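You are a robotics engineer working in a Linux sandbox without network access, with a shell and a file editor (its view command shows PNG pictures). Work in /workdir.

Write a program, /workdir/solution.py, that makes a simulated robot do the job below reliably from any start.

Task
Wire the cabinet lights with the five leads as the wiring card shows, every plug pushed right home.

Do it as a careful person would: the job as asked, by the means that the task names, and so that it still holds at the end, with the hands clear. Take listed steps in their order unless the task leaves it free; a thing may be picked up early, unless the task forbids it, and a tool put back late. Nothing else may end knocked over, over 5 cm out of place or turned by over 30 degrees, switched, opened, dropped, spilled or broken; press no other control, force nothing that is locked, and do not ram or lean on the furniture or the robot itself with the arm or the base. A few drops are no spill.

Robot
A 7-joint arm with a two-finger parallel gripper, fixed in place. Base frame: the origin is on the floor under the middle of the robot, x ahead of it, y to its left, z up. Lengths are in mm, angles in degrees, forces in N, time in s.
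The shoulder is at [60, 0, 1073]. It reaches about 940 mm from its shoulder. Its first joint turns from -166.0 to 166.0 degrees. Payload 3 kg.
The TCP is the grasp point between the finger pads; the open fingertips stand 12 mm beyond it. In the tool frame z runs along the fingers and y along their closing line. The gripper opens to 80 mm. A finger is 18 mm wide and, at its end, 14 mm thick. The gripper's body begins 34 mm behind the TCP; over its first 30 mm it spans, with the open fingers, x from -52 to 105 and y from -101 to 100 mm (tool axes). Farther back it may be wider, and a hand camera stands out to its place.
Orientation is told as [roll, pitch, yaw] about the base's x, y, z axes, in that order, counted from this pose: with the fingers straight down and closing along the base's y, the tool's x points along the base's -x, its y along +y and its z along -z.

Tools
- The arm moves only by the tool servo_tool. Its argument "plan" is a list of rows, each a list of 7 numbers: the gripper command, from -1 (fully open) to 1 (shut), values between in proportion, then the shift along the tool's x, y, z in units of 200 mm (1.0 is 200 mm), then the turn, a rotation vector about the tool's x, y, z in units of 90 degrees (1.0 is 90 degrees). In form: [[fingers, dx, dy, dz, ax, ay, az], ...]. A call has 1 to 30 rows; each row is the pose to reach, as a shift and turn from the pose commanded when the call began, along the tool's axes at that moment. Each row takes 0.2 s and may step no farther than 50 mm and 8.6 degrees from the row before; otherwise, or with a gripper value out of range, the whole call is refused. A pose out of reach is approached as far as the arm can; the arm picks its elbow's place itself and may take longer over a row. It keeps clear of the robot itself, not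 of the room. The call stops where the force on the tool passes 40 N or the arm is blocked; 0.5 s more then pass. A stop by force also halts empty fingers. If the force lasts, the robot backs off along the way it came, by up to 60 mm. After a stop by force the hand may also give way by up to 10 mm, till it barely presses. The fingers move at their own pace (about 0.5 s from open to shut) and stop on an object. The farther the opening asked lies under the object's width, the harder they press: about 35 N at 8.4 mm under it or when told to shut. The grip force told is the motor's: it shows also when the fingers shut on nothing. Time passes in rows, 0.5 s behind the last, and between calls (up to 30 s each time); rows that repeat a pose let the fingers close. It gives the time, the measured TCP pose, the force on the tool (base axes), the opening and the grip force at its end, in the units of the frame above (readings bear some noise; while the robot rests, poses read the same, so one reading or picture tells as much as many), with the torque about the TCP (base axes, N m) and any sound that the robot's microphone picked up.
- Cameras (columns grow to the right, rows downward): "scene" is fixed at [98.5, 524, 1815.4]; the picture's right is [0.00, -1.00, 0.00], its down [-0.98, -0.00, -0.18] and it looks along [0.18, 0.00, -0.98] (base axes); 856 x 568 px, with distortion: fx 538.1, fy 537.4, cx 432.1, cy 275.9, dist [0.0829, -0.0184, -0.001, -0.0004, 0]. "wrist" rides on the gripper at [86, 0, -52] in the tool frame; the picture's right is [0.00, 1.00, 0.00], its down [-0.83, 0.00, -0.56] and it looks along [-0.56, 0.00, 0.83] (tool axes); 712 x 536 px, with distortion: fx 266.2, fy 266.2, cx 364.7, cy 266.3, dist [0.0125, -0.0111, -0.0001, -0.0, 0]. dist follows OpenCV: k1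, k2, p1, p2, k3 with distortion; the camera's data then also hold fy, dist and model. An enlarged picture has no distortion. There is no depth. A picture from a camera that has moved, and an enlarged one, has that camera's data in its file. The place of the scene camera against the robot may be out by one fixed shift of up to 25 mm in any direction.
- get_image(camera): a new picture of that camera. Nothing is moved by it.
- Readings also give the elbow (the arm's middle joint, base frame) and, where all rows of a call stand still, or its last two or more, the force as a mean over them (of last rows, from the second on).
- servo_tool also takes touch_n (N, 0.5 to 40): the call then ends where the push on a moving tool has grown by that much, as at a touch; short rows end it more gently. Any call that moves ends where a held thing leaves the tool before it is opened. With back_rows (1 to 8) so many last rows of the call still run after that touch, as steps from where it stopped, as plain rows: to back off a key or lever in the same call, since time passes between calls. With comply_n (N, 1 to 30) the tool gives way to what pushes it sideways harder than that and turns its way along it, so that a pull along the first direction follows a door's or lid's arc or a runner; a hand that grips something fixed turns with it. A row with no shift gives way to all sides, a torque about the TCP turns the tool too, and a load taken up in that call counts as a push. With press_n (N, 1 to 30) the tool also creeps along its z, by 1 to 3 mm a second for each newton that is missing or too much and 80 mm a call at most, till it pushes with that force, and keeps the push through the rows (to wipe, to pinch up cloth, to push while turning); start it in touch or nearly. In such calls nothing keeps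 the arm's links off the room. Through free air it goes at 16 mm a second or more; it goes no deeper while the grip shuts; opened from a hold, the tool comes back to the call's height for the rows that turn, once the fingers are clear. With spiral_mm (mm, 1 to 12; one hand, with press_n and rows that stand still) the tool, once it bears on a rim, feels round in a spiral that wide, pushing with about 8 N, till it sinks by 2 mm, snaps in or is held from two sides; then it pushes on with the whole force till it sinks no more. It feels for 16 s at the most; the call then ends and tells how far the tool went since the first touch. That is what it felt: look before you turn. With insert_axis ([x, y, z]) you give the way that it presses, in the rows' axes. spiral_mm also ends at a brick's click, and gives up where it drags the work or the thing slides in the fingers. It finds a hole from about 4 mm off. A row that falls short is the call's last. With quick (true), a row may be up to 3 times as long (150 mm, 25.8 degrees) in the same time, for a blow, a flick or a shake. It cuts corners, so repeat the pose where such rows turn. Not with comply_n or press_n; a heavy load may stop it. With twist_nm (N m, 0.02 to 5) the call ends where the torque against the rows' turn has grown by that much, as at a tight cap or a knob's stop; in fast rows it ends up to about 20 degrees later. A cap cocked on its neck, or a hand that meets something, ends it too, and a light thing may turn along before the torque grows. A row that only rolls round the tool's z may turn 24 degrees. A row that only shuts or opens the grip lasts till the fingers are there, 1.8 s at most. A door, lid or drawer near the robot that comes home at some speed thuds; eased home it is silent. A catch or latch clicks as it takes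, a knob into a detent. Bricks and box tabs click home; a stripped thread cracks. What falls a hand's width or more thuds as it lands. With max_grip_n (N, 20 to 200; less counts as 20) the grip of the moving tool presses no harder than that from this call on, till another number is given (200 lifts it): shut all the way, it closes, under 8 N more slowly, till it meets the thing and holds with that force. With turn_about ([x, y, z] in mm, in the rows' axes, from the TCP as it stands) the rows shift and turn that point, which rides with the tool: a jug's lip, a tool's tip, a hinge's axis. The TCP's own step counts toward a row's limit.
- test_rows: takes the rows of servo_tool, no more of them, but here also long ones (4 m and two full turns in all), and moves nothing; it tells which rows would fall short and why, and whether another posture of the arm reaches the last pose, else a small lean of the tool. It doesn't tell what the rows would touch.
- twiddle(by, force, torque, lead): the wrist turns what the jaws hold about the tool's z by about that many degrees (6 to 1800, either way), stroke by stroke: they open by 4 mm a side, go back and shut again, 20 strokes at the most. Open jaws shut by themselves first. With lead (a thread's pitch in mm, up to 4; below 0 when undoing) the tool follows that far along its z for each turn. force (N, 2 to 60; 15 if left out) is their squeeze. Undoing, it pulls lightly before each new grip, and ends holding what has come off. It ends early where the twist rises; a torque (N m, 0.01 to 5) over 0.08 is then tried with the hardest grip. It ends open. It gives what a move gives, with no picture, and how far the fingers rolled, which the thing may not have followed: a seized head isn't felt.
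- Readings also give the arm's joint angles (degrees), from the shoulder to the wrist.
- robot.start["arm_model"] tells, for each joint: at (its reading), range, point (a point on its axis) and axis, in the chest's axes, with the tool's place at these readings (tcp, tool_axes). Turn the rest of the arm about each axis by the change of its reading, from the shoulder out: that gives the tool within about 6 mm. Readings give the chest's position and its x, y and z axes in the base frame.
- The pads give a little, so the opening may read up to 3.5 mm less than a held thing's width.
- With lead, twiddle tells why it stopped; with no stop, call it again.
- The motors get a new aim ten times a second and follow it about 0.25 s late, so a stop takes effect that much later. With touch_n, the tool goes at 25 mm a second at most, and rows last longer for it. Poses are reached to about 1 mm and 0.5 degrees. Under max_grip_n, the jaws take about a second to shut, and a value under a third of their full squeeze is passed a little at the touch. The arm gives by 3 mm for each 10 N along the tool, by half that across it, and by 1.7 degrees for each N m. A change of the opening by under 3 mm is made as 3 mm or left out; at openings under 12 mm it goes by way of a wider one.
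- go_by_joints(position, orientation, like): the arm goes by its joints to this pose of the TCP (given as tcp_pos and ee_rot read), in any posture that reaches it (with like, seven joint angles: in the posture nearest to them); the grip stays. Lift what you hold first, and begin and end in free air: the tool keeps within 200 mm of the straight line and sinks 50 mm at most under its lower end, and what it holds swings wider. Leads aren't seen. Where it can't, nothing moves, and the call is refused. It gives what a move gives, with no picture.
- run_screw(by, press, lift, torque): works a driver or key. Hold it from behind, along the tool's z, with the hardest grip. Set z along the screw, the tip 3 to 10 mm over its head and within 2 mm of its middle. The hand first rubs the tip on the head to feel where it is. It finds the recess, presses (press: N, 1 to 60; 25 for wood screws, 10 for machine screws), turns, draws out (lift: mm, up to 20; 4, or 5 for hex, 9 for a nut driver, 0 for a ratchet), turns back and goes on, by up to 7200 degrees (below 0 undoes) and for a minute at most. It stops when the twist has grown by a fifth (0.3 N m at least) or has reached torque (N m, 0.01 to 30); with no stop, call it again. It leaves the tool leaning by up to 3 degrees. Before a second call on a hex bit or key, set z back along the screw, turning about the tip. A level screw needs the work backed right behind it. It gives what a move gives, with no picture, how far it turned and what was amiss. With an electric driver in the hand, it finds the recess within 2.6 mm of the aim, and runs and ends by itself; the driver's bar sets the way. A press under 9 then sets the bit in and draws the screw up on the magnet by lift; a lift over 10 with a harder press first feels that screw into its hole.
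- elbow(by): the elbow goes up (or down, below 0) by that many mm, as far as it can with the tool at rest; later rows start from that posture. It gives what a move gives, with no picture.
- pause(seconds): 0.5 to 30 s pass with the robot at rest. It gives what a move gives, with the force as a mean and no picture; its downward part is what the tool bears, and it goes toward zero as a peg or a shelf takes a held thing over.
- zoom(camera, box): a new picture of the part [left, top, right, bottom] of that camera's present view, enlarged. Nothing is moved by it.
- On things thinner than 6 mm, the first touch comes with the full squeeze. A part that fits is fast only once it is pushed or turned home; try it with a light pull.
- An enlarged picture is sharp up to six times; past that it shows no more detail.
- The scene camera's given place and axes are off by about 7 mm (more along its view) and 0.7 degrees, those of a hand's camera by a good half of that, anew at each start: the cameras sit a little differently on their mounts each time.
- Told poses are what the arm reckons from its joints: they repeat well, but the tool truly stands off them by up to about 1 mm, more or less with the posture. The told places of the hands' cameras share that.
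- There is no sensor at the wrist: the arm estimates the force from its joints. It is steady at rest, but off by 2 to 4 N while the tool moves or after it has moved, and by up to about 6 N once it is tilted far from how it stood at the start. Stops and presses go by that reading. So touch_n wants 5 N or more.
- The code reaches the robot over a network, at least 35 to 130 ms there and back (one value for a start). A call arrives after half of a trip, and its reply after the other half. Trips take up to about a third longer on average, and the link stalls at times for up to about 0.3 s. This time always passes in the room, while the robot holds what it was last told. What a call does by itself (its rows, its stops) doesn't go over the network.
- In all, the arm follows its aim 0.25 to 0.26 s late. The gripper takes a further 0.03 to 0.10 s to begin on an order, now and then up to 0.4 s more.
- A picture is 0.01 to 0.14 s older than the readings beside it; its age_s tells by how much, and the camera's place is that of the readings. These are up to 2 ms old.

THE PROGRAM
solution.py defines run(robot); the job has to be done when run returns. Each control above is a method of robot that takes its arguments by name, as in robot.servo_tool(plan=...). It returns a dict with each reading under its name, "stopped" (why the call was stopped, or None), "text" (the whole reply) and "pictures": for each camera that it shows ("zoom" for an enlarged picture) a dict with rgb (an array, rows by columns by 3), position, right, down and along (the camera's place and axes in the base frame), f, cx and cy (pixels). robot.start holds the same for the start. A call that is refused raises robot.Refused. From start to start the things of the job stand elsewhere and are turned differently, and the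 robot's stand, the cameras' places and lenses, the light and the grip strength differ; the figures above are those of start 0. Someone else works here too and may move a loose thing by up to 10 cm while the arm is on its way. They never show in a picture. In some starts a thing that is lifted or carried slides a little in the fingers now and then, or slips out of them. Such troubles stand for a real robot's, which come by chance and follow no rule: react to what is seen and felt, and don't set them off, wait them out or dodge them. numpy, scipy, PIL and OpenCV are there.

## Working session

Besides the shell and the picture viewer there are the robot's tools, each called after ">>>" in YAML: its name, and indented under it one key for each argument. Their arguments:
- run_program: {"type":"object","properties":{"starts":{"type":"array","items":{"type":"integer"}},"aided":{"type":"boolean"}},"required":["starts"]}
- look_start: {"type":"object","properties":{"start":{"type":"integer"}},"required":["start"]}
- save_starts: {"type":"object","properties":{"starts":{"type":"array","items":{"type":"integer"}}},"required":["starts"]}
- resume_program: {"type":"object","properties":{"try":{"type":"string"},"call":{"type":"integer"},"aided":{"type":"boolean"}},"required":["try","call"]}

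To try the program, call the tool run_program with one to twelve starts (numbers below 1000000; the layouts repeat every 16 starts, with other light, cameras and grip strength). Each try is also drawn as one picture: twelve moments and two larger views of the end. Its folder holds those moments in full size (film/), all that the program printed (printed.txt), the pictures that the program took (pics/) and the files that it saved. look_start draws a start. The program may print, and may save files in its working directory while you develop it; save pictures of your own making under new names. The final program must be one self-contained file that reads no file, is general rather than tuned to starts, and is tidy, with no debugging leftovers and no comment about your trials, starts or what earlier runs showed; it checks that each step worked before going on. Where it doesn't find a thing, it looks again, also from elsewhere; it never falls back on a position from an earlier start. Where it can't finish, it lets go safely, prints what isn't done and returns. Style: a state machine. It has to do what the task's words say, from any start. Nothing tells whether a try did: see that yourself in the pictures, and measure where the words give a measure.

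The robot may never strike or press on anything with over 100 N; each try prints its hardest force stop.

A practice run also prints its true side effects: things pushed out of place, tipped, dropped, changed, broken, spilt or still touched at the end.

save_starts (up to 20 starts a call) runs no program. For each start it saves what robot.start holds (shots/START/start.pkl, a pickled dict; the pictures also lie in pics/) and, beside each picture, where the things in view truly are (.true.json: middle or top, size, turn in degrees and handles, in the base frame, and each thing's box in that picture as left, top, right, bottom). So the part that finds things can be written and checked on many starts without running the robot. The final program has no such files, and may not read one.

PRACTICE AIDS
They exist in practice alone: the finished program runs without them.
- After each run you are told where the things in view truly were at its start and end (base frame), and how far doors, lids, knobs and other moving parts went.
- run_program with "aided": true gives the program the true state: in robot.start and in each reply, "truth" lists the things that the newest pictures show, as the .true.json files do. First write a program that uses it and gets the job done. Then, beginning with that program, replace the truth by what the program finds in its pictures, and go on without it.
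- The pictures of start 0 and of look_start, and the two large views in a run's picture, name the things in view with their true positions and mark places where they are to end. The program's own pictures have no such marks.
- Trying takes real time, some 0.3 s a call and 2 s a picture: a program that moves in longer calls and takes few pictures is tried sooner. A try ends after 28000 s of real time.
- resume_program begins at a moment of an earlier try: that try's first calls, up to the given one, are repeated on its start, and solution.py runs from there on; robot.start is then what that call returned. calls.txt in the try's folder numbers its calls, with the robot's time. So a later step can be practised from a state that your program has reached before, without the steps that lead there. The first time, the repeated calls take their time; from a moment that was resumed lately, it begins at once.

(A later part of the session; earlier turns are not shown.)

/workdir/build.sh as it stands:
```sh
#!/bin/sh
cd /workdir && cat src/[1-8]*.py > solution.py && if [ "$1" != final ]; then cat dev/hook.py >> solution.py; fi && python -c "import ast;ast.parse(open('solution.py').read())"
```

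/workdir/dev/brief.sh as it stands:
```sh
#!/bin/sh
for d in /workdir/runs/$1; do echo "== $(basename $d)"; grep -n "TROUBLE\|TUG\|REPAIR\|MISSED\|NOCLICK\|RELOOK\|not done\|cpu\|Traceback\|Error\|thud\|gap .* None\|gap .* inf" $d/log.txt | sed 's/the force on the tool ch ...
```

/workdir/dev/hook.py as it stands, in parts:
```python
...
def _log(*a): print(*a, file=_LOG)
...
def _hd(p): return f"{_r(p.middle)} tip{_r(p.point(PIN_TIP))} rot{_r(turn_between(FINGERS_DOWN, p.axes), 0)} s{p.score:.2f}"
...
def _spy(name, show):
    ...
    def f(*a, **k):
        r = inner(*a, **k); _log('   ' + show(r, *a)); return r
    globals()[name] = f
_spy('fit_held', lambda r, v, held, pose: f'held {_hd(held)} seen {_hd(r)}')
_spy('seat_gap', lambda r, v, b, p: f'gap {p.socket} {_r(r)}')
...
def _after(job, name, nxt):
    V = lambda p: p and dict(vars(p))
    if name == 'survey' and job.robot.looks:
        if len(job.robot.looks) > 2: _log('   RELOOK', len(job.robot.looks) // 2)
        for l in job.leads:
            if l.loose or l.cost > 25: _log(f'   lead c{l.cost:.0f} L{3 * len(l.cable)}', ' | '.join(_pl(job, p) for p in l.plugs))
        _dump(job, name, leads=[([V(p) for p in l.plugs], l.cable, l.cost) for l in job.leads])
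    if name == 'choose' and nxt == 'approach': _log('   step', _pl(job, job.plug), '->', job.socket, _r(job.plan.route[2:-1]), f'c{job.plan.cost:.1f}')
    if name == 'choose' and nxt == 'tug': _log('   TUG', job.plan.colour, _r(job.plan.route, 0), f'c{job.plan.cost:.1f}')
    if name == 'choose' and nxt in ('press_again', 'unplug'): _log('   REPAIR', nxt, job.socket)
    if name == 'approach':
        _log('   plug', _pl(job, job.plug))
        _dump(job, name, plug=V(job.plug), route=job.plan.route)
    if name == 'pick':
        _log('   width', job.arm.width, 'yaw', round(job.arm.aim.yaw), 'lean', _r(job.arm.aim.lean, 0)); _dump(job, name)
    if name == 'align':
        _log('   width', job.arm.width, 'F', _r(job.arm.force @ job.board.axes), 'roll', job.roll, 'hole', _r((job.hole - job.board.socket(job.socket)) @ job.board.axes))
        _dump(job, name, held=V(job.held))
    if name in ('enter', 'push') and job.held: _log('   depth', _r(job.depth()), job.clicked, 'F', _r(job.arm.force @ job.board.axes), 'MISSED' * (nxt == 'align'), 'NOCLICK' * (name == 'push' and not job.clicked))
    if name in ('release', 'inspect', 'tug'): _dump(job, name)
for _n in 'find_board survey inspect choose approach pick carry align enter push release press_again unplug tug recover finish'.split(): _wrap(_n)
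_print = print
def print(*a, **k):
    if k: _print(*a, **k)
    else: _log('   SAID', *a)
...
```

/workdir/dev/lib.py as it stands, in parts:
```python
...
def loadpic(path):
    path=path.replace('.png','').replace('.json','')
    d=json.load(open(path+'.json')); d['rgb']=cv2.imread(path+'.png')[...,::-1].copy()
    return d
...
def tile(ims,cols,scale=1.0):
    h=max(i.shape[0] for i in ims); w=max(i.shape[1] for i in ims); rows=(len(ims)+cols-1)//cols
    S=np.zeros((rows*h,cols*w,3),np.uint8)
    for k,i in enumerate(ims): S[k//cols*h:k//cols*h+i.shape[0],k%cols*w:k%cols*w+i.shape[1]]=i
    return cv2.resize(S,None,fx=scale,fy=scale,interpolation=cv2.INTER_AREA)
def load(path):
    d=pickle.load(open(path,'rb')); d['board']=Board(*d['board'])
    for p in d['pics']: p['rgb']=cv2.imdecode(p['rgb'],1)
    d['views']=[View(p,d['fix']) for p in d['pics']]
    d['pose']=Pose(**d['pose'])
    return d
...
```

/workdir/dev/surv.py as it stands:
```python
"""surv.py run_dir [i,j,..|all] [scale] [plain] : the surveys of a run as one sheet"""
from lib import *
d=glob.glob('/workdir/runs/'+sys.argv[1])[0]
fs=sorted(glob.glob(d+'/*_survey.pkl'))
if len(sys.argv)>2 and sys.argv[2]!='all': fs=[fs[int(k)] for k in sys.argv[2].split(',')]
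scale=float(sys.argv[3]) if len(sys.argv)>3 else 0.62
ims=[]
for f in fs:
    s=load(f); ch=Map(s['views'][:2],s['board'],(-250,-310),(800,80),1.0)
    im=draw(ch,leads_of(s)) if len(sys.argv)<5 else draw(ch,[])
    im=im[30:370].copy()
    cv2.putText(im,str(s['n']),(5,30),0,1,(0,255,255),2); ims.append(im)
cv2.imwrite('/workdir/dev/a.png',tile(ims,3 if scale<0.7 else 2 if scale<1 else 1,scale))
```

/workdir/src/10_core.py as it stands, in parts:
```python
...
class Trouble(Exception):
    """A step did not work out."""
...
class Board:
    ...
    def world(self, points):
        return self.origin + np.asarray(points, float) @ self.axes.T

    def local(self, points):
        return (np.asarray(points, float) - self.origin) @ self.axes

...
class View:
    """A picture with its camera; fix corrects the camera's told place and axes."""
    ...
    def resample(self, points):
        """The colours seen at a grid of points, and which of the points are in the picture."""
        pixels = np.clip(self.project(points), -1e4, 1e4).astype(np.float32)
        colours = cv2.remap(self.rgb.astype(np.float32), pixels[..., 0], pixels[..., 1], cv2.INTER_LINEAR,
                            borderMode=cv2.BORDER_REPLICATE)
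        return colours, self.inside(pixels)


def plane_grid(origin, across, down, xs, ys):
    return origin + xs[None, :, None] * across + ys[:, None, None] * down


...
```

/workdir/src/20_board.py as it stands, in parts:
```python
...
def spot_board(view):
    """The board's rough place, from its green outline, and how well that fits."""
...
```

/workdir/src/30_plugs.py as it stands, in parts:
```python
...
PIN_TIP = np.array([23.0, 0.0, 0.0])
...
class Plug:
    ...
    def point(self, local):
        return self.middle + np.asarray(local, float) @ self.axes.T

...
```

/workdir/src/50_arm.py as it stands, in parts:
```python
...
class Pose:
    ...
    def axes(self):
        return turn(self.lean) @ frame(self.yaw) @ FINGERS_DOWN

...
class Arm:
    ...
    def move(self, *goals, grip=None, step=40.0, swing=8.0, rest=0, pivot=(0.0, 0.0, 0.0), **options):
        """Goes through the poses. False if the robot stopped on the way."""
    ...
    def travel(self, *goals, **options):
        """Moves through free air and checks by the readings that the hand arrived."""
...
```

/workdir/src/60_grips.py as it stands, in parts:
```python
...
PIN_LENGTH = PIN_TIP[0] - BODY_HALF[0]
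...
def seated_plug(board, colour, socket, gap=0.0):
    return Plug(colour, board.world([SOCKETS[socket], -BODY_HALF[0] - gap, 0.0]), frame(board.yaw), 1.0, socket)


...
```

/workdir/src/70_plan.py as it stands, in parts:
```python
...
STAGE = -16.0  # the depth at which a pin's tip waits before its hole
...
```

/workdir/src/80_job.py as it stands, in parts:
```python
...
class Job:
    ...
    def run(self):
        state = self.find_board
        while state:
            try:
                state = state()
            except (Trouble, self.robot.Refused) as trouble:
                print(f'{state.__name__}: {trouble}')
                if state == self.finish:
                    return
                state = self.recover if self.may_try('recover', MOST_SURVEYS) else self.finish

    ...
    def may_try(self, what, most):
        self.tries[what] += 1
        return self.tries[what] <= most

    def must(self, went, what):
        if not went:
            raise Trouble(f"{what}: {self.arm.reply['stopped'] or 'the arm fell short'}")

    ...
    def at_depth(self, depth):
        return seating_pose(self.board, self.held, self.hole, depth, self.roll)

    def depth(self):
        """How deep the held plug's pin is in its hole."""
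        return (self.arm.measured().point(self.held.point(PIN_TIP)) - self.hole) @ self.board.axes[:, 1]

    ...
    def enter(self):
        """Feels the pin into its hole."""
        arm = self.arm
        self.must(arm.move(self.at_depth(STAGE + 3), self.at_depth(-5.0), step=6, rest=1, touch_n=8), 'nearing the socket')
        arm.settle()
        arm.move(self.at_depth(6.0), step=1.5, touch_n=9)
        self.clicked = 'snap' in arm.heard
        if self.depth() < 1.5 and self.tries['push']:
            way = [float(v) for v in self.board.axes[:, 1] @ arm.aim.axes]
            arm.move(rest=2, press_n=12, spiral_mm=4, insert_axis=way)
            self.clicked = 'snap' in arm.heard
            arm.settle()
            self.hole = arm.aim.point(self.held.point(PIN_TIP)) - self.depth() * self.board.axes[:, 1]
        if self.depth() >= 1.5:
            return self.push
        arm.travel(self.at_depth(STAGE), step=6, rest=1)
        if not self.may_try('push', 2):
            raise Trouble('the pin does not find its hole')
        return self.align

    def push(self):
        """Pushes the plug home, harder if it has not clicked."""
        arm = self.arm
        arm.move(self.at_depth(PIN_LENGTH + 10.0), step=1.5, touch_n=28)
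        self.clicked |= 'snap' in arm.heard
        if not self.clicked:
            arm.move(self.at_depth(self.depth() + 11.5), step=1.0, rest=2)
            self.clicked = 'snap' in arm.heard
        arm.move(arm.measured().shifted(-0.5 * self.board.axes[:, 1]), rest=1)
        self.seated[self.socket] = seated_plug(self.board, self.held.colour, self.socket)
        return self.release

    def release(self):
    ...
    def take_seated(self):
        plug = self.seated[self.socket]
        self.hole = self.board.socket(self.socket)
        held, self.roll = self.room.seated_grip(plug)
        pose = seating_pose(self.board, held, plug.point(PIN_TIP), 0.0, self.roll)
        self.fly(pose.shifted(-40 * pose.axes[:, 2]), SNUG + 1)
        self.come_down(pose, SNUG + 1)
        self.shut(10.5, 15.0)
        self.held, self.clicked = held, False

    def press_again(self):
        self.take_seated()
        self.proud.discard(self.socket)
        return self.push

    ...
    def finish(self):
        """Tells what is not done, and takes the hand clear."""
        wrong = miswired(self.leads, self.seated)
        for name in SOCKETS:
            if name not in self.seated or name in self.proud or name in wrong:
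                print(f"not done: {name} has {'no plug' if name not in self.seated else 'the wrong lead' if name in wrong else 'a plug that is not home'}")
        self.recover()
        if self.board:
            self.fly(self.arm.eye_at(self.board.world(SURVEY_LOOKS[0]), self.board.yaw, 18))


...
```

View /workdir/dev/a.png

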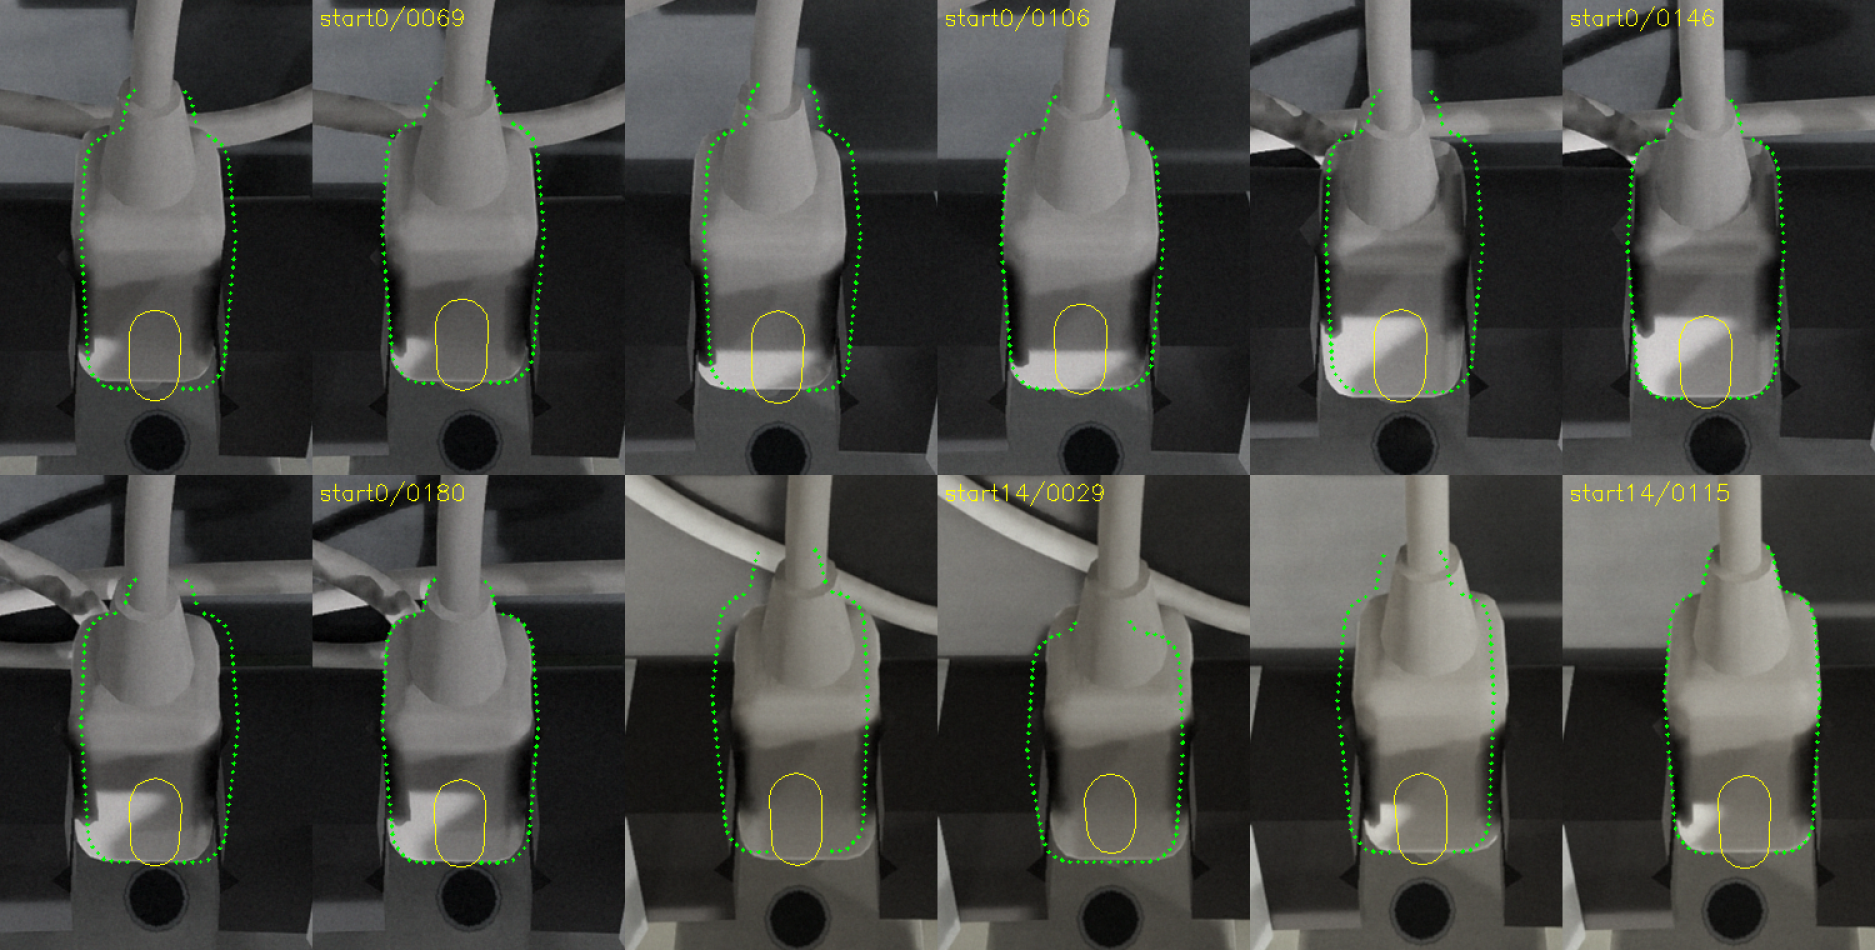

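```bash
cd /workdir && python3 - <<'EOF'
p='src/80_job.py'; s=open(p).read()
s=s.replace('''            except (Trouble, self.robot.Refused) as trouble:
''','''            except Exception as trouble:  # whatever went wrong, the hand lets go and looks anew
''')
s=s.replace('''        if self.depth() >= 1.5:
            return self.push
        arm.travel(self.at_depth(STAGE), step=6, rest=1)
        if not self.may_try('push', 2):
            raise Trouble('the pin does not find its hole')
        return self.align
''','''        return self.push if self.depth() >= 1.5 else self.back_out
''')
s=s.replace('''        self.seated[self.socket] = seated_plug(self.board, self.held.colour, self.socket)
        return self.release
''','''        if not self.clicked and self.depth() < PIN_LENGTH - 2.5:
            return self.back_out
        self.seated[self.socket] = seated_plug(self.board, self.held.colour, self.socket)
        return self.release
''')
s=s.replace('''    def press_again(self):
''','''    def back_out(self):
        """Draws back a pin that missed its hole or stuck in it, for another aim."""
        self.seated.pop(self.socket, None)
        self.arm.move(self.at_depth(-3.0), step=2.0)
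        self.must(self.arm.travel(self.at_depth(STAGE), step=6, rest=1), 'backing out')
        if not self.may_try('push', 2):
            raise Trouble('the pin does not go in')
        return self.align

    def press_again(self):
''')
s=s.replace('''        self.held, self.clicked = held, False
''','''        self.held, self.clicked, self.tries['push'] = held, False, 0
''')
s=s.replace('''            if name not in self.seated or name in self.proud or name in wrong:
                print(f"not done: {name} has {'no plug' if name not in self.seated else 'the wrong lead' if name in wrong else 'a plug that is not home'}")
''','''            if name not in self.seated:
                print(f'not done: {name} has no plug')
            elif name in wrong:
                print(f'not done: {name} has the wrong lead')
            elif name in self.proud:
                print(f'not done: the plug in {name} is not home')
''')
open(p,'w').write(s)
p='dev/hook.py'; s=open(p).read()
s=s.replace("'MISSED' * (nxt == 'align')","'MISSED' * (nxt == 'back_out')")
s=s.replace("release press_again","release back_out press_again")
s=s.replace("""        r = inner(*a, **k); _log('   ' + show(r, *a)); return r""","""        r = inner(*a, **k); _log('   ' + show(r, *a)); return r""")
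s=s.replace("f'held {_hd(held)} seen {_hd(r)}')","f'held {_hd(held)} seen {_hd(r)}' + ' SLID' * bool(abs((r.point(PIN_TIP) - held.point(PIN_TIP))[2]) > 1.6 or abs((r.point(PIN_TIP) - held.point(PIN_TIP))[0]) > 2.2 or r.score < 0.7))")
open(p,'w').write(s)
p='dev/brief.sh'; s=open(p).read()
s=s.replace("TROUBLE\\|","TROUBLE\\|SLID\\|left the\\|")
open(p,'w').write(s)
EOF
./build.sh; ls shots/0 shots/0/pics; cat shots/0/pics/*scene*.true.json | head -c 1500
```

```text
shots/0:
pics
start.pkl

shots/0/pics:
000_scene.json
000_scene.png
000_scene.true.json
000_wrist.json
000_wrist.png
000_wrist.true.json
{"time_s": 0.0, "things": [{"name": "red lead", "centre": [67.0, 750.0, 743.0], "corners": [[37.0, 746.0, 742.0], [86.0, 702.0, 747.0], [118.0, 751.0, 747.0], [59.0, 781.0, 742.0]], "top_z": 747.0, "box": [304, 370, 346, 414]}, {"name": "red plug", "centre": [135.0, 739.0, 747.0], "size": [14.0, 14.0, 46.0], "yaw": -124.0, "tilt": 90, "foot_top_z": [740.0, 754.0], "box": [320, 350, 336, 371]}, {"name": "red plug", "centre": [103.0, 691.0, 747.0], "size": [14.0, 14.0, 46.0], "yaw": -124.0, "tilt": 90, "foot_top_z": [740.0, 754.0], "box": [344, 367, 360, 388]}, {"name": "blue lead", "centre": [169.0, 633.0, 743.0], "corners": [[136.0, 627.0, 742.0], [190.0, 586.0, 747.0], [221.0, 635.0, 747.0], [161.0, 663.0, 742.0]], "top_z": 747.0, "box": [367, 318, 407, 362]}, {"name": "blue plug", "centre": [238.0, 624.0, 747.0], "size": [14.0, 14.0, 46.0], "yaw": -122.0, "tilt": 90, "foot_top_z": [740.0, 754.0], "box": [380, 299, 395, 319]}, {"name": "blue plug", "centre": [207.0, 575.0, 747.0], "size": [14.0, 14.0, 46.0], "yaw": -122.0, "tilt": 90, "foot_top_z": [740.0, 754.0], "box": [405, 315, 419, 335]}, {"name": "white lead", "centre": [270.0, 565.0, 743.0], "corners": [[231.0, 539.0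, 742.0], [307.0, 492.0, 747.0], [303.0, 616.0, 742.0], [261.0, 621.0, 742.0]], "top_z": 747.0, "box": [388, 268, 455, 318]}, {"name": "white plug", "centre": [344.0, 541.0, 747.0], "size": [14.0, 14.0, 46.0], "yaw": -108.0, "tilt": 90, "foot_top_z": [740.0, 754.0], "box": [425, 247, 435, 269]}, {"name": "
```

```bash
cd /workdir/dev && cat > cards.py <<'EOF'
from lib import *
ims=[]
for k in list(range(16))+[16,21,27,35]:
    t=json.load(open(f'/workdir/shots/{k}/pics/000_scene.true.json'))['things']
    c=[x for x in t if 'card' in x['name']]
    im=cv2.imread(f'/workdir/shots/{k}/pics/000_scene.png')
    if not c: print(k,'no card',[x['name'] for x in t][-6:]); continue
    v=View(loadpic(f'/workdir/shots/{k}/pics/000_scene.png')); b,_=spot_board(v)
    if k==0: print(c, b.local(c[0]['centre']))
    l,tp,r,bt=c[0]['box']; cx,cy=(l+r)//2,(tp+bt)//2
    crop=cv2.getRectSubPix(im,(150,150),(cx,cy))
    M=cv2.getRotationMatrix2D((75,75),-b.yaw,3.0); M[:,2]+=(110,55)
    crop=cv2.warpAffine(crop,M,(370,260),flags=cv2.INTER_CUBIC); cv2.putText(crop,str(k),(5,25),0,0.8,(0,255,255),2); ims.append(crop)
cv2.imwrite('a.png',tile(ims,5,1.0))
EOF
python3 cards.py
```

```text
0 no card ['white lead', 'white plug', 'white plug', 'white lead', 'white plug', 'white plug']
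1 no card ['white lead', 'white plug', 'white plug', 'white lead', 'white plug', 'white plug']
2 no card ['white lead', 'white plug', 'white plug', 'white lead', 'white plug', 'white plug']
3 no card ['white lead', 'white plug', 'white plug', 'white lead', 'white plug', 'white plug']
4 no card ['white lead', 'white plug', 'white plug', 'white lead', 'white plug', 'white plug']
5 no card ['white lead', 'white plug', 'white plug', 'white lead', 'white plug', 'white plug']
6 no card ['white lead', 'white plug', 'white plug', 'white lead', 'white plug', 'white plug']
7 no card ['white lead', 'white plug', 'white plug', 'white lead', 'white plug', 'white plug']
8 no card ['white lead', 'white plug', 'white plug', 'white lead', 'white plug', 'white plug']
9 no card ['white lead', 'white plug', 'white plug', 'white lead', 'white plug', 'white plug']
10 no card ['white lead', 'white plug', 'white plug', 'white lead', 'white plug', 'white plug']
11 no card ['white lead', 'white plug', 'white plug', 'white lead', 'white plug', 'white plug']
12 no card ['white lead', 'white plug', 'white plug', 'white lead', 'white plug', 'white plug']
13 no card ['white lead', 'white plug', 'white plug', 'white lead', 'white plug', 'white plug']
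14 no card ['white lead', 'white plug', 'white plug', 'white lead', 'white plug', 'white plug']
15 no card ['white lead', 'white plug', 'white plug', 'white lead', 'white plug', 'white plug']
16 no card ['white lead', 'white plug', 'white plug', 'white lead', 'white plug', 'white plug']
21 no card ['white lead', 'white plug', 'white plug', 'white lead', 'white plug', 'white plug']
27 no card ['white lead', 'white plug', 'white plug', 'white lead', 'white plug', 'white plug']
35 no card ['white lead', 'white plug', 'white plug', 'white lead', 'white plug', 'white plug']Traceback (most recent call last):
  File "/workdir/dev/cards.py", line 14, in <module>
    cv2.imwrite('a.png',tile(ims,5,1.0))
                        ~~~~^^^^^^^^^^^
  File "/workdir/dev/lib.py", line 28, in tile
    h=max(i.shape[0] for i in ims); w=max(i.shape[1] for i in ims); rows=(len(ims)+cols-1)//cols
ValueError: max() iterable argument is empty
```

View /workdir/dev/a.png

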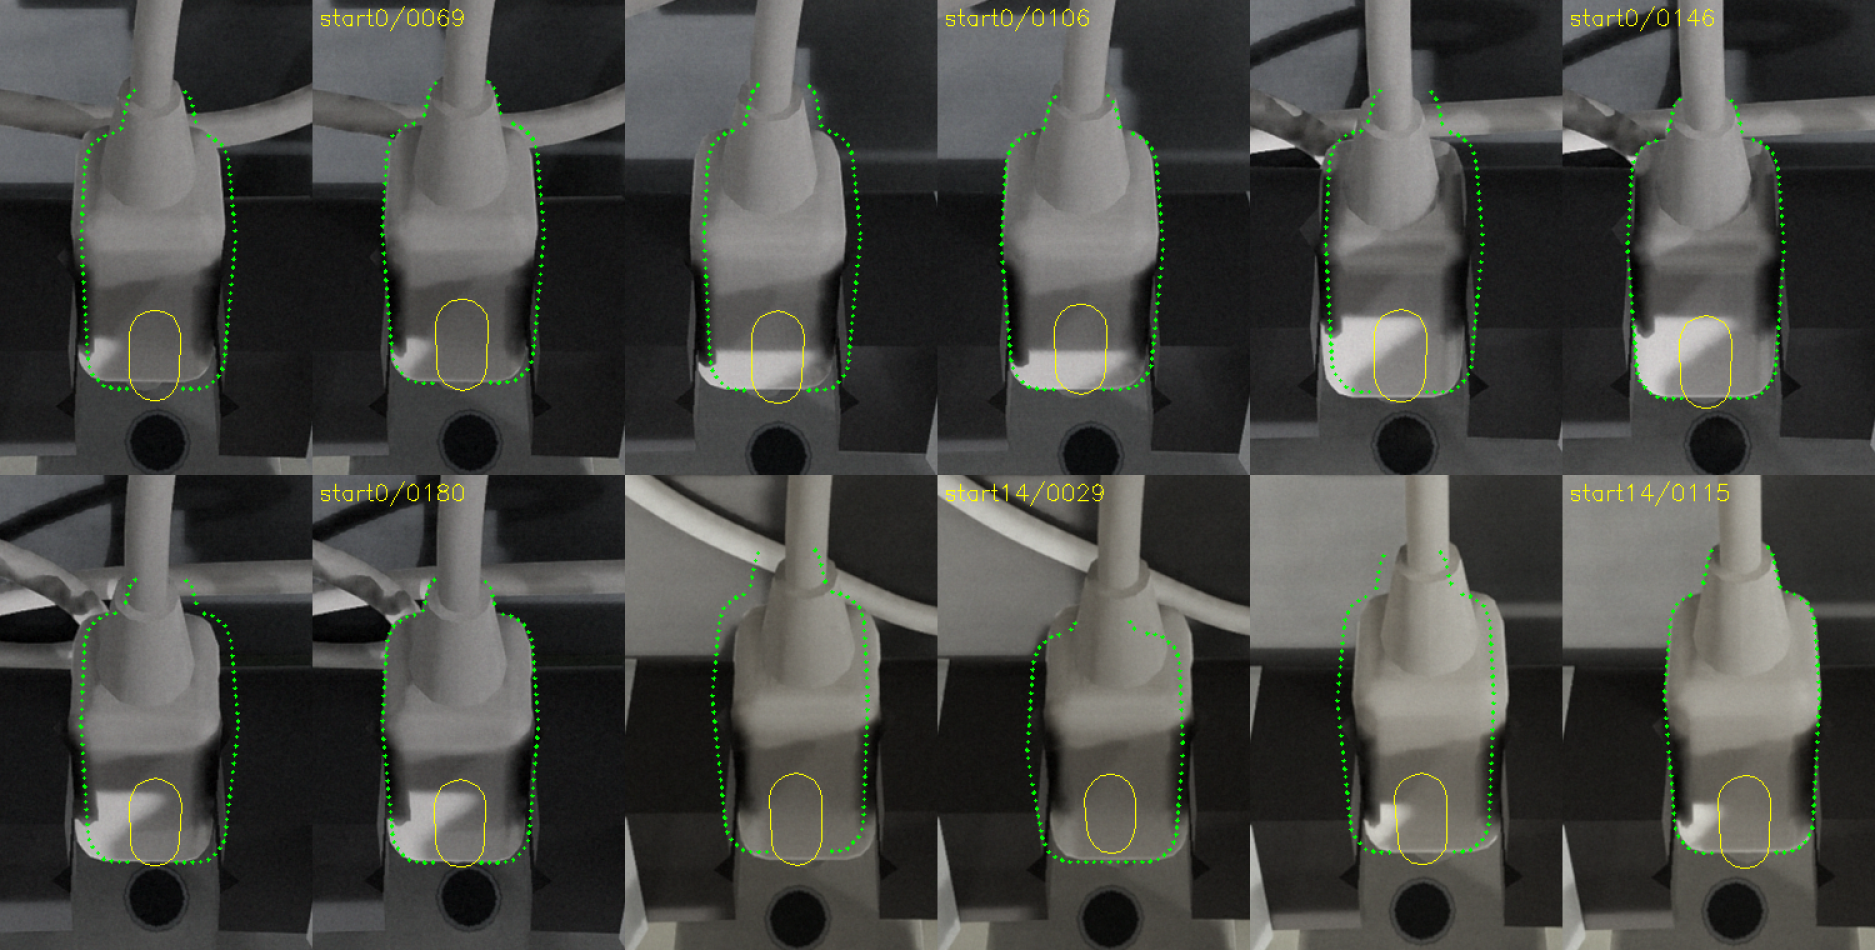

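```bash
cd /workdir/dev && cat > cards.py <<'EOF'
from lib import *
ims=[]
for k in list(range(16))+[16,21,27,35]:
    v=View(loadpic(f'/workdir/shots/{k}/pics/000_scene.png')); b,_=spot_board(v)
    g=plane_grid(b.world([0,0,20]),b.axes[:,0],b.axes[:,1],np.arange(-250,750,2.1),np.arange(420,-20,-2.1))
    crop=np.clip(v.resample(g)[0],0,255).astype(np.uint8)[...,::-1].copy()
    cv2.putText(crop,str(k),(5,25),0,0.8,(0,255,255),2); ims.append(crop)
cv2.imwrite('a.png',tile(ims,4,1.0))
EOF
python3 cards.py
```

```text
(no output)
```

View /workdir/dev/a.png

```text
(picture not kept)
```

>>> run_program:
  starts: [1,2,3,5,6,9]

```text
start 1: the program ran to its end; ended at 1154 s after 672 calls; force stops 2, the hardest at 138 N; side effects: none; picture: runs/011_start1/film.png
truly, at the start (base frame, mm): red lead middle [56.0, 684.0, 743.0]; red plug middle [120.0, 656.0, 747.0], turned -138.0 degrees; red plug middle [76.0, 618.0, 747.0], turned -138.0 degrees; blue lead middle [190.0, 565.0, 743.0]; blue plug middle [233.0, 511.0, 747.0], turned -167.0 degrees; blue plug middle [177.0, 497.0, 747.0], turned -167.0 degrees; white lead middle [278.0, 413.0, 743.0]; white plug middle [379.0, 397.0, 747.0], turned -116.0 degrees; white plug middle [354.0, 345.0, 747.0], turned -116.0 degrees; white lead middle [420.0, 368.0, 743.0]; white plug middle [498.0, 330.0, 747.0], turned -141.0 degrees; white plug middle [452.0, 294.0, 747.0], turned -141.0 degrees; white lead middle [618.0, 199.0, 743.0]; white plug middle [667.0, 109.0, 747.0], turned -168.0 degrees; white plug middle [610.0, 97.0, 747.0], turned -168.0 degrees
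truly, at the end (base frame, mm): red lead middle [247.0, 537.0, 769.0]; red plug middle [263.0, 609.0, 773.0], turned -45.0 degrees; red plug middle [319.0, 553.0, 773.0], turned -45.0 degrees; blue lead middle [329.0, 454.0, 769.0]; blue plug middle [347.0, 524.0, 774.0], turned -45.0 degrees; blue plug middle [399.0, 473.0, 773.0], turned -45.0 degrees; white lead middle [373.0, 335.0, 749.0]; white plug middle [424.0, 443.0, 773.0], turned -43.0 degrees; white plug middle [485.0, 312.0, 747.0], turned -63.0 degrees; white lead middle [444.0, 287.0, 766.0]; white plug middle [478.0, 281.0, 747.0], turned 139.0 degrees; white plug middle [535.0, 337.0, 773.0], turned 135.0 degrees; white lead middle [482.0, 296.0, 766.0]; white plug middle [453.0, 418.0, 773.0], turned -43.0 degrees; white plug middle [591.0, 281.0, 773.0], turned -47.0 degrees
seated 8 surveys 31 recover 7 real 1529

start 2: the program ran to its end; ended at 473 s after 268 calls; force stops 0; side effects: none; picture: runs/011_start2/film.png
truly, at the start (base frame, mm): red lead middle [80.0, 776.0, 743.0]; red plug middle [143.0, 748.0, 747.0], turned -139.0 degrees; red plug middle [100.0, 710.0, 747.0], turned -138.0 degrees; blue lead middle [212.0, 679.0, 743.0]; blue plug middle [262.0, 630.0, 747.0], turned -159.0 degrees; blue plug middle [208.0, 609.0, 747.0], turned -159.0 degrees; white lead middle [270.0, 567.0, 743.0]; white plug middle [363.0, 537.0, 747.0], turned -120.0 degrees; white plug middle [334.0, 487.0, 747.0], turned -120.0 degrees; white lead middle [367.0, 337.0, 743.0]; white plug middle [462.0, 299.0, 747.0], turned -128.0 degrees; white plug middle [426.0, 254.0, 747.0], turned -128.0 degrees; white lead middle [601.0, 293.0, 743.0]; white plug middle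 [658.0, 207.0, 747.0], turned -164.0 degrees; white plug middle [602.0, 192.0, 747.0], turned -164.0 degrees
truly, at the end (base frame, mm): red lead middle [248.0, 608.0, 768.0]; red plug middle [263.0, 680.0, 773.0], turned -45.0 degrees; red plug middle [319.0, 623.0, 773.0], turned -45.0 degrees; blue lead middle [331.0, 524.0, 765.0]; blue plug middle [348.0, 595.0, 773.0], turned -45.0 degrees; blue plug middle [399.0, 544.0, 773.0], turned -45.0 degrees; white lead middle [466.0, 359.0, 760.0]; white plug middle [453.0, 489.0, 773.0], turned -43.0 degrees; white plug middle [592.0, 351.0, 773.0], turned -45.0 degrees; white lead middle [417.0, 399.0, 756.0]; white plug middle [426.0, 517.0, 773.0], turned -45.0 degrees; white plug middle [535.0, 408.0, 773.0], turned -45.0 degrees; white lead middle [512.0, 327.0, 760.0]; white plug middle [480.0, 463.0, 773.0], turned -44.0 degrees; white plug middle [648.0, 295.0, 773.0], turned -45.0 degrees
seated 10 surveys 12 recover 0 real 551

start 3: the program ran to its end; ended at 457 s after 258 calls; force stops 0; side effects: none; picture: runs/011_start3/film.png
truly, at the start (base frame, mm): red lead middle [72.0, 519.0, 743.0]; red plug middle [140.0, 506.0, 747.0], turned -126.0 degrees; red plug middle [107.0, 458.0, 747.0], turned -125.0 degrees; blue lead middle [193.0, 546.0, 743.0]; blue plug middle [253.0, 511.0, 747.0], turned -145.0 degrees; blue plug middle [205.0, 478.0, 747.0], turned -145.0 degrees; white lead middle [308.0, 437.0, 743.0]; white plug middle [393.0, 379.0, 747.0], turned -141.0 degrees; white plug middle [348.0, 343.0, 747.0], turned -141.0 degrees; white lead middle [482.0, 320.0, 743.0]; white plug middle [554.0, 248.0, 747.0], turned -152.0 degrees; white plug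 middle [503.0, 221.0, 747.0], turned -152.0 degrees; white lead middle [680.0, 77.0, 743.0]; white plug middle [780.0, 95.0, 747.0], turned -97.0 degrees; white plug middle [773.0, 37.0, 747.0], turned -97.0 degrees
truly, at the end (base frame, mm): red lead middle [283.0, 502.0, 767.0]; red plug middle [298.0, 574.0, 773.0], turned -45.0 degrees; red plug middle [355.0, 517.0, 773.0], turned -45.0 degrees; blue lead middle [365.0, 419.0, 768.0]; blue plug middle [383.0, 489.0, 773.0], turned -45.0 degrees; blue plug middle [435.0, 437.0, 773.0], turned -45.0 degrees; white lead middle [450.0, 296.0, 755.0]; white plug middle [462.0, 411.0, 773.0], turned -45.0 degrees; white plug middle [570.0, 302.0, 773.0], turned -45.0 degrees; white lead middle [498.0, 256.0, 756.0]; white plug middle [488.0, 384.0, 773.0], turned -45.0 degrees; white plug middle [627.0, 245.0, 773.0], turned -45.0 degrees; white lead middle [547.0, 221.0, 761.0]; white plug middle [515.0, 357.0, 773.0], turned -45.0 degrees; white plug middle [684.0, 189.0, 773.0], turned -45.0 degrees
seated 10 surveys 11 recover 0 real 528

start 5: the program ran to its end; ended at 459 s after 262 calls; force stops 0; side effects: none; picture: runs/011_start5/film.png
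truly, at the start (base frame, mm): red lead middle [92.0, 773.0, 743.0]; red plug middle [160.0, 759.0, 747.0], turned -126.0 degrees; red plug middle [126.0, 712.0, 747.0], turned -126.0 degrees; blue lead middle [182.0, 570.0, 743.0]; blue plug middle [250.0, 556.0, 747.0], turned -127.0 degrees; blue plug middle [215.0, 509.0, 747.0], turned -127.0 degrees; white lead middle [283.0, 633.0, 743.0]; white plug middle [381.0, 605.0, 747.0], turned -123.0 degrees; white plug middle [349.0, 556.0, 747.0], turned -123.0 degrees; white lead middle [364.0, 393.0, 743.0]; white plug middle [465.0, 411.0, 747.0], turned -96.0 degrees; white plug middle [458.0, 354.0, 747.0], turned -96.0 degrees; white lead middle [716.0, 286.0, 743.0]; white plug middle [799.0, 218.0, 747.0], turned -168.0 degrees; white plug middle [742.0, 206.0, 747.0], turned -168.0 degrees
truly, at the end (base frame, mm): red lead middle [283.0, 644.0, 767.0]; red plug middle [298.0, 715.0, 773.0], turned -45.0 degrees; red plug middle [355.0, 659.0, 773.0], turned -45.0 degrees; blue lead middle [377.0, 565.0, 769.0]; blue plug middle [383.0, 631.0, 773.0], turned -45.0 degrees; blue plug middle [435.0, 579.0, 773.0], turned -45.0 degrees; white lead middle [452.0, 434.0, 756.0]; white plug middle [461.0, 552.0, 773.0], turned -45.0 degrees; white plug middle [570.0, 443.0, 773.0], turned -45.0 degrees; white lead middle [498.0, 397.0, 756.0]; white plug middle [488.0, 525.0, 773.0], turned -45.0 degrees; white plug middle [627.0, 387.0, 773.0], turned -45.0 degrees; white lead middle [553.0, 362.0, 759.0]; white plug middle [515.0, 498.0, 773.0], turned -45.0 degrees; white plug middle [684.0, 330.0, 773.0], turned -45.0 degrees
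seated 10 surveys 11 recover 0 real 533

start 6: the program ran to its end; ended at 438 s after 249 calls; force stops 0; side effects: none; picture: runs/011_start6/film.png
truly, at the start (base frame, mm): red lead middle [117.0, 645.0, 743.0]; red plug middle [186.0, 645.0, 747.0], turned -115.0 degrees; red plug middle [162.0, 592.0, 747.0], turned -115.0 degrees; blue lead middle [253.0, 490.0, 743.0]; blue plug middle [319.0, 467.0, 747.0], turned -135.0 degrees; blue plug middle [278.0, 425.0, 747.0], turned -135.0 degrees; white lead middle [359.0, 483.0, 743.0]; white plug middle [435.0, 414.0, 747.0], turned -149.0 degrees; white plug middle [385.0, 384.0, 747.0], turned -149.0 degrees; white lead middle [385.0, 320.0, 743.0]; white plug middle [485.0, 303.0, 747.0], turned -117.0 degrees; white plug middle [459.0, 251.0, 747.0], turned -117.0 degrees; white lead middle [612.0, 90.0, 743.0]; white plug middle [710.0, 62.0, 747.0], turned -123.0 degrees; white plug middle [679.0, 13.0, 747.0], turned -123.0 degrees
truly, at the end (base frame, mm): red lead middle [318.0, 538.0, 768.0]; red plug middle [334.0, 609.0, 773.0], turned -45.0 degrees; red plug middle [390.0, 553.0, 773.0], turned -45.0 degrees; blue lead middle [400.0, 455.0, 767.0]; blue plug middle [418.0, 524.0, 773.0], turned -45.0 degrees; blue plug middle [470.0, 473.0, 773.0], turned -45.0 degrees; white lead middle [485.0, 331.0, 755.0]; white plug middle [497.0, 446.0, 773.0], turned -45.0 degrees; white plug middle [606.0, 337.0, 773.0], turned -45.0 degrees; white lead middle [534.0, 291.0, 756.0]; white plug middle [524.0, 419.0, 773.0], turned -45.0 degrees; white plug middle [662.0, 281.0, 773.0], turned -45.0 degrees; white lead middle [582.0, 257.0, 761.0]; white plug middle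 [551.0, 392.0, 773.0], turned -45.0 degrees; white plug middle [719.0, 224.0, 773.0], turned -45.0 degrees
seated 10 surveys 11 recover 0 real 516

start 9: the program ran to its end; ended at 633 s after 358 calls; force stops 1, the hardest at 40 N; side effects: none; picture: runs/011_start9/film.png
truly, at the start (base frame, mm): red lead middle [81.0, 626.0, 743.0]; red plug middle [147.0, 605.0, 747.0], turned -133.0 degrees; red plug middle [107.0, 562.0, 747.0], turned -133.0 degrees; blue lead middle [255.0, 492.0, 743.0]; blue plug middle [319.0, 464.0, 747.0], turned -139.0 degrees; blue plug middle [276.0, 425.0, 747.0], turned -139.0 degrees; white lead middle [328.0, 521.0, 743.0]; white plug middle [419.0, 475.0, 747.0], turned -134.0 degrees; white plug middle [379.0, 433.0, 747.0], turned -134.0 degrees; white lead middle [470.0, 284.0, 743.0]; white plug middle [572.0, 285.0, 747.0], turned -106.0 degrees; white plug middle [556.0, 230.0, 747.0], turned -106.0 degrees; white lead middle [765.0, 211.0, 744.0]; white plug middle [855.0, 194.0, 747.0], turned -168.0 degrees; white plug middle [798.0, 182.0, 747.0], turned -168.0 degrees
truly, at the end (base frame, mm): red lead middle [283.0, 573.0, 767.0]; red plug middle [298.0, 645.0, 773.0], turned -45.0 degrees; red plug middle [355.0, 588.0, 773.0], turned -45.0 degrees; blue lead middle [365.0, 490.0, 768.0]; blue plug middle [383.0, 560.0, 773.0], turned -45.0 degrees; blue plug middle [435.0, 508.0, 773.0], turned -45.0 degrees; white lead middle [498.0, 327.0, 755.0]; white plug middle [488.0, 454.0, 773.0], turned -45.0 degrees; white plug middle [627.0, 316.0, 773.0], turned -45.0 degrees; white lead middle [545.0, 295.0, 756.0]; white plug middle [515.0, 427.0, 773.0], turned -45.0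 degrees; white plug middle [683.0, 260.0, 773.0], turned -48.0 degrees; white lead middle [498.0, 434.0, 792.0]; white plug middle [461.0, 480.0, 772.0], turned 136.0 degrees; white plug middle [570.0, 373.0, 773.0], turned -46.0 degrees
seated 10 surveys 15 recover 0 real 798
```

```bash
cd /workdir && dev/brief.sh '011*' 200 60; cd dev && python3 surv.py 011_start1 $(seq -s, 0 17)
```

```text
== 011_start1
45: depth 0.9 False F [1.7, 0.7, 1.5] MISSED 
60: RELOOK 3
65: cpu 12.7
100: depth 0.2 False F [0.8, -0.1, 0.2] MISSED 
114: RELOOK 3
119: cpu 11.3
138: RELOOK 3
143: cpu 11.2
162: RELOOK 3
166: cpu 11.5
185: RELOOK 3
189: cpu 9.4
208: RELOOK 3
211: cpu 9.3
213: TUG white [[578.0, -108.0, 0.0], [548.0, -108.0, 0.0]] c1.1
217: RELOOK 3
220: cpu 9.3
222: REPAIR unplug splitter C
227: RELOOK 3
230: cpu 9.6
249: RELOOK 3
252: cpu 10.3
254: REPAIR unplug splitter C
259: RELOOK 3
262: cpu 10.3
275: depth 0.5 False F [-0.5, 0.4, 2.6] MISSED 
290: RELOOK 3
293: cpu 9.4
302: TROUBLE carry Trouble("carrying: stopped in row 3: touch
306: RELOOK 3
309: cpu 10.4
318: TROUBLE carry Trouble("carrying: stopped in row 4: touch
322: RELOOK 3
325: cpu 11.4
335: TROUBLE carry Trouble("carrying: stopped in row 3: touch
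340: TROUBLE survey Trouble('rising: stopped in row 3: the force on the tool passed its limit at 49 N (the readings are from after the stop); the commanded pose is now the measured one')
345: RELOOK 3
349: cpu 10.5
352: gap light C inf
354: RELOOK 3
357: cpu 11.6
377: RELOOK 3
379: cpu 10.4
381: TUG white [[356.0, -81.0, 0.0], [416.0, -141.0, -50.0]] c6.2
386: RELOOK 3
388: cpu 10.6
391: RELOOK 3
393: cpu 11.3
395: TUG white [[351.0, -102.0, 0.0], [411.0, -192.0, 0.0]] c3.9
401: RELOOK 3
403: cpu 11.1
405: TUG white [[243.0, -86.0, 0.0], [243.0, -206.0, 0.0]] c3.6
415: TROUBLE approach Trouble('the plug is not where it was')
424: TROUBLE approach Trouble('the plug is not where it was')
431: TUG white [[371.0, -77.0, 0.0], [401.0, -167.0, 0.0]] c4.8
434: TROUBLE tug Trouble('the cable is not where it was')
440: TUG white [[335.0, -140.0, 0.0], [455.0, -200.0, 0.0]] c4.8
445: RELOOK 3
448: cpu 10.0
450: REPAIR unplug light A
== 011_start2
21: depth 1.1 False F [-0.6, 0.0, 2.2] MISSED 
129: TUG white [[279.0, -170.0, 0.0], [369.0, -200.0, 0.0]] c3.6
== 011_start3
21: depth 0.5 False F [0.3, -1.3, 1.2] MISSED 
96: depth 1.3 False F [-0.5, -2.5, 0.3] MISSED 
== 011_start5
90: depth 1.2 False F [0.3, 0.3, 1.7] MISSED 
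140: depth 0.3 False F [1.3, 1.2, 2.0] MISSED 
== 011_start6
210: depth 0.5 False F [0.1, -0.4, 0.2] MISSED 
== 011_start9
21: depth 1.3 False F [-0.1, -0.8, 0.3] MISSED 
53: depth 0.9 False F [-0.5, -1.5, 1.6] MISSED 
208: depth 0.6 False F [-2.3, -1.5, 0.0] MISSED 
222: RELOOK 3
224: cpu 9.3
226: REPAIR unplug splitter C
233: TUG white [[476.0, -87.0, 0.0], [506.0, -147.0, 0.0]] c3.2
259: RELOOK 3
262: cpu 9.4
264: TUG white [[526.0, -114.0, 0.0], [526.0, -144.0, 0.0]] c1.5
285: depth 7.4 False F [0.3, -2.7, 0.4] MISSED NOCLICK
288: held [-0.8, 0.0, 9.5] tip[-23.8, 0.0, 9.1] rot[-0.0, -1.0, -0.0] s0.91 seen [1.5, -0.2, 8.3] tip[-21.4, -0.2, 6.3] rot[-0.0, -5.0, 0.0] s0.97 SLID
298: RELOOK 3
```

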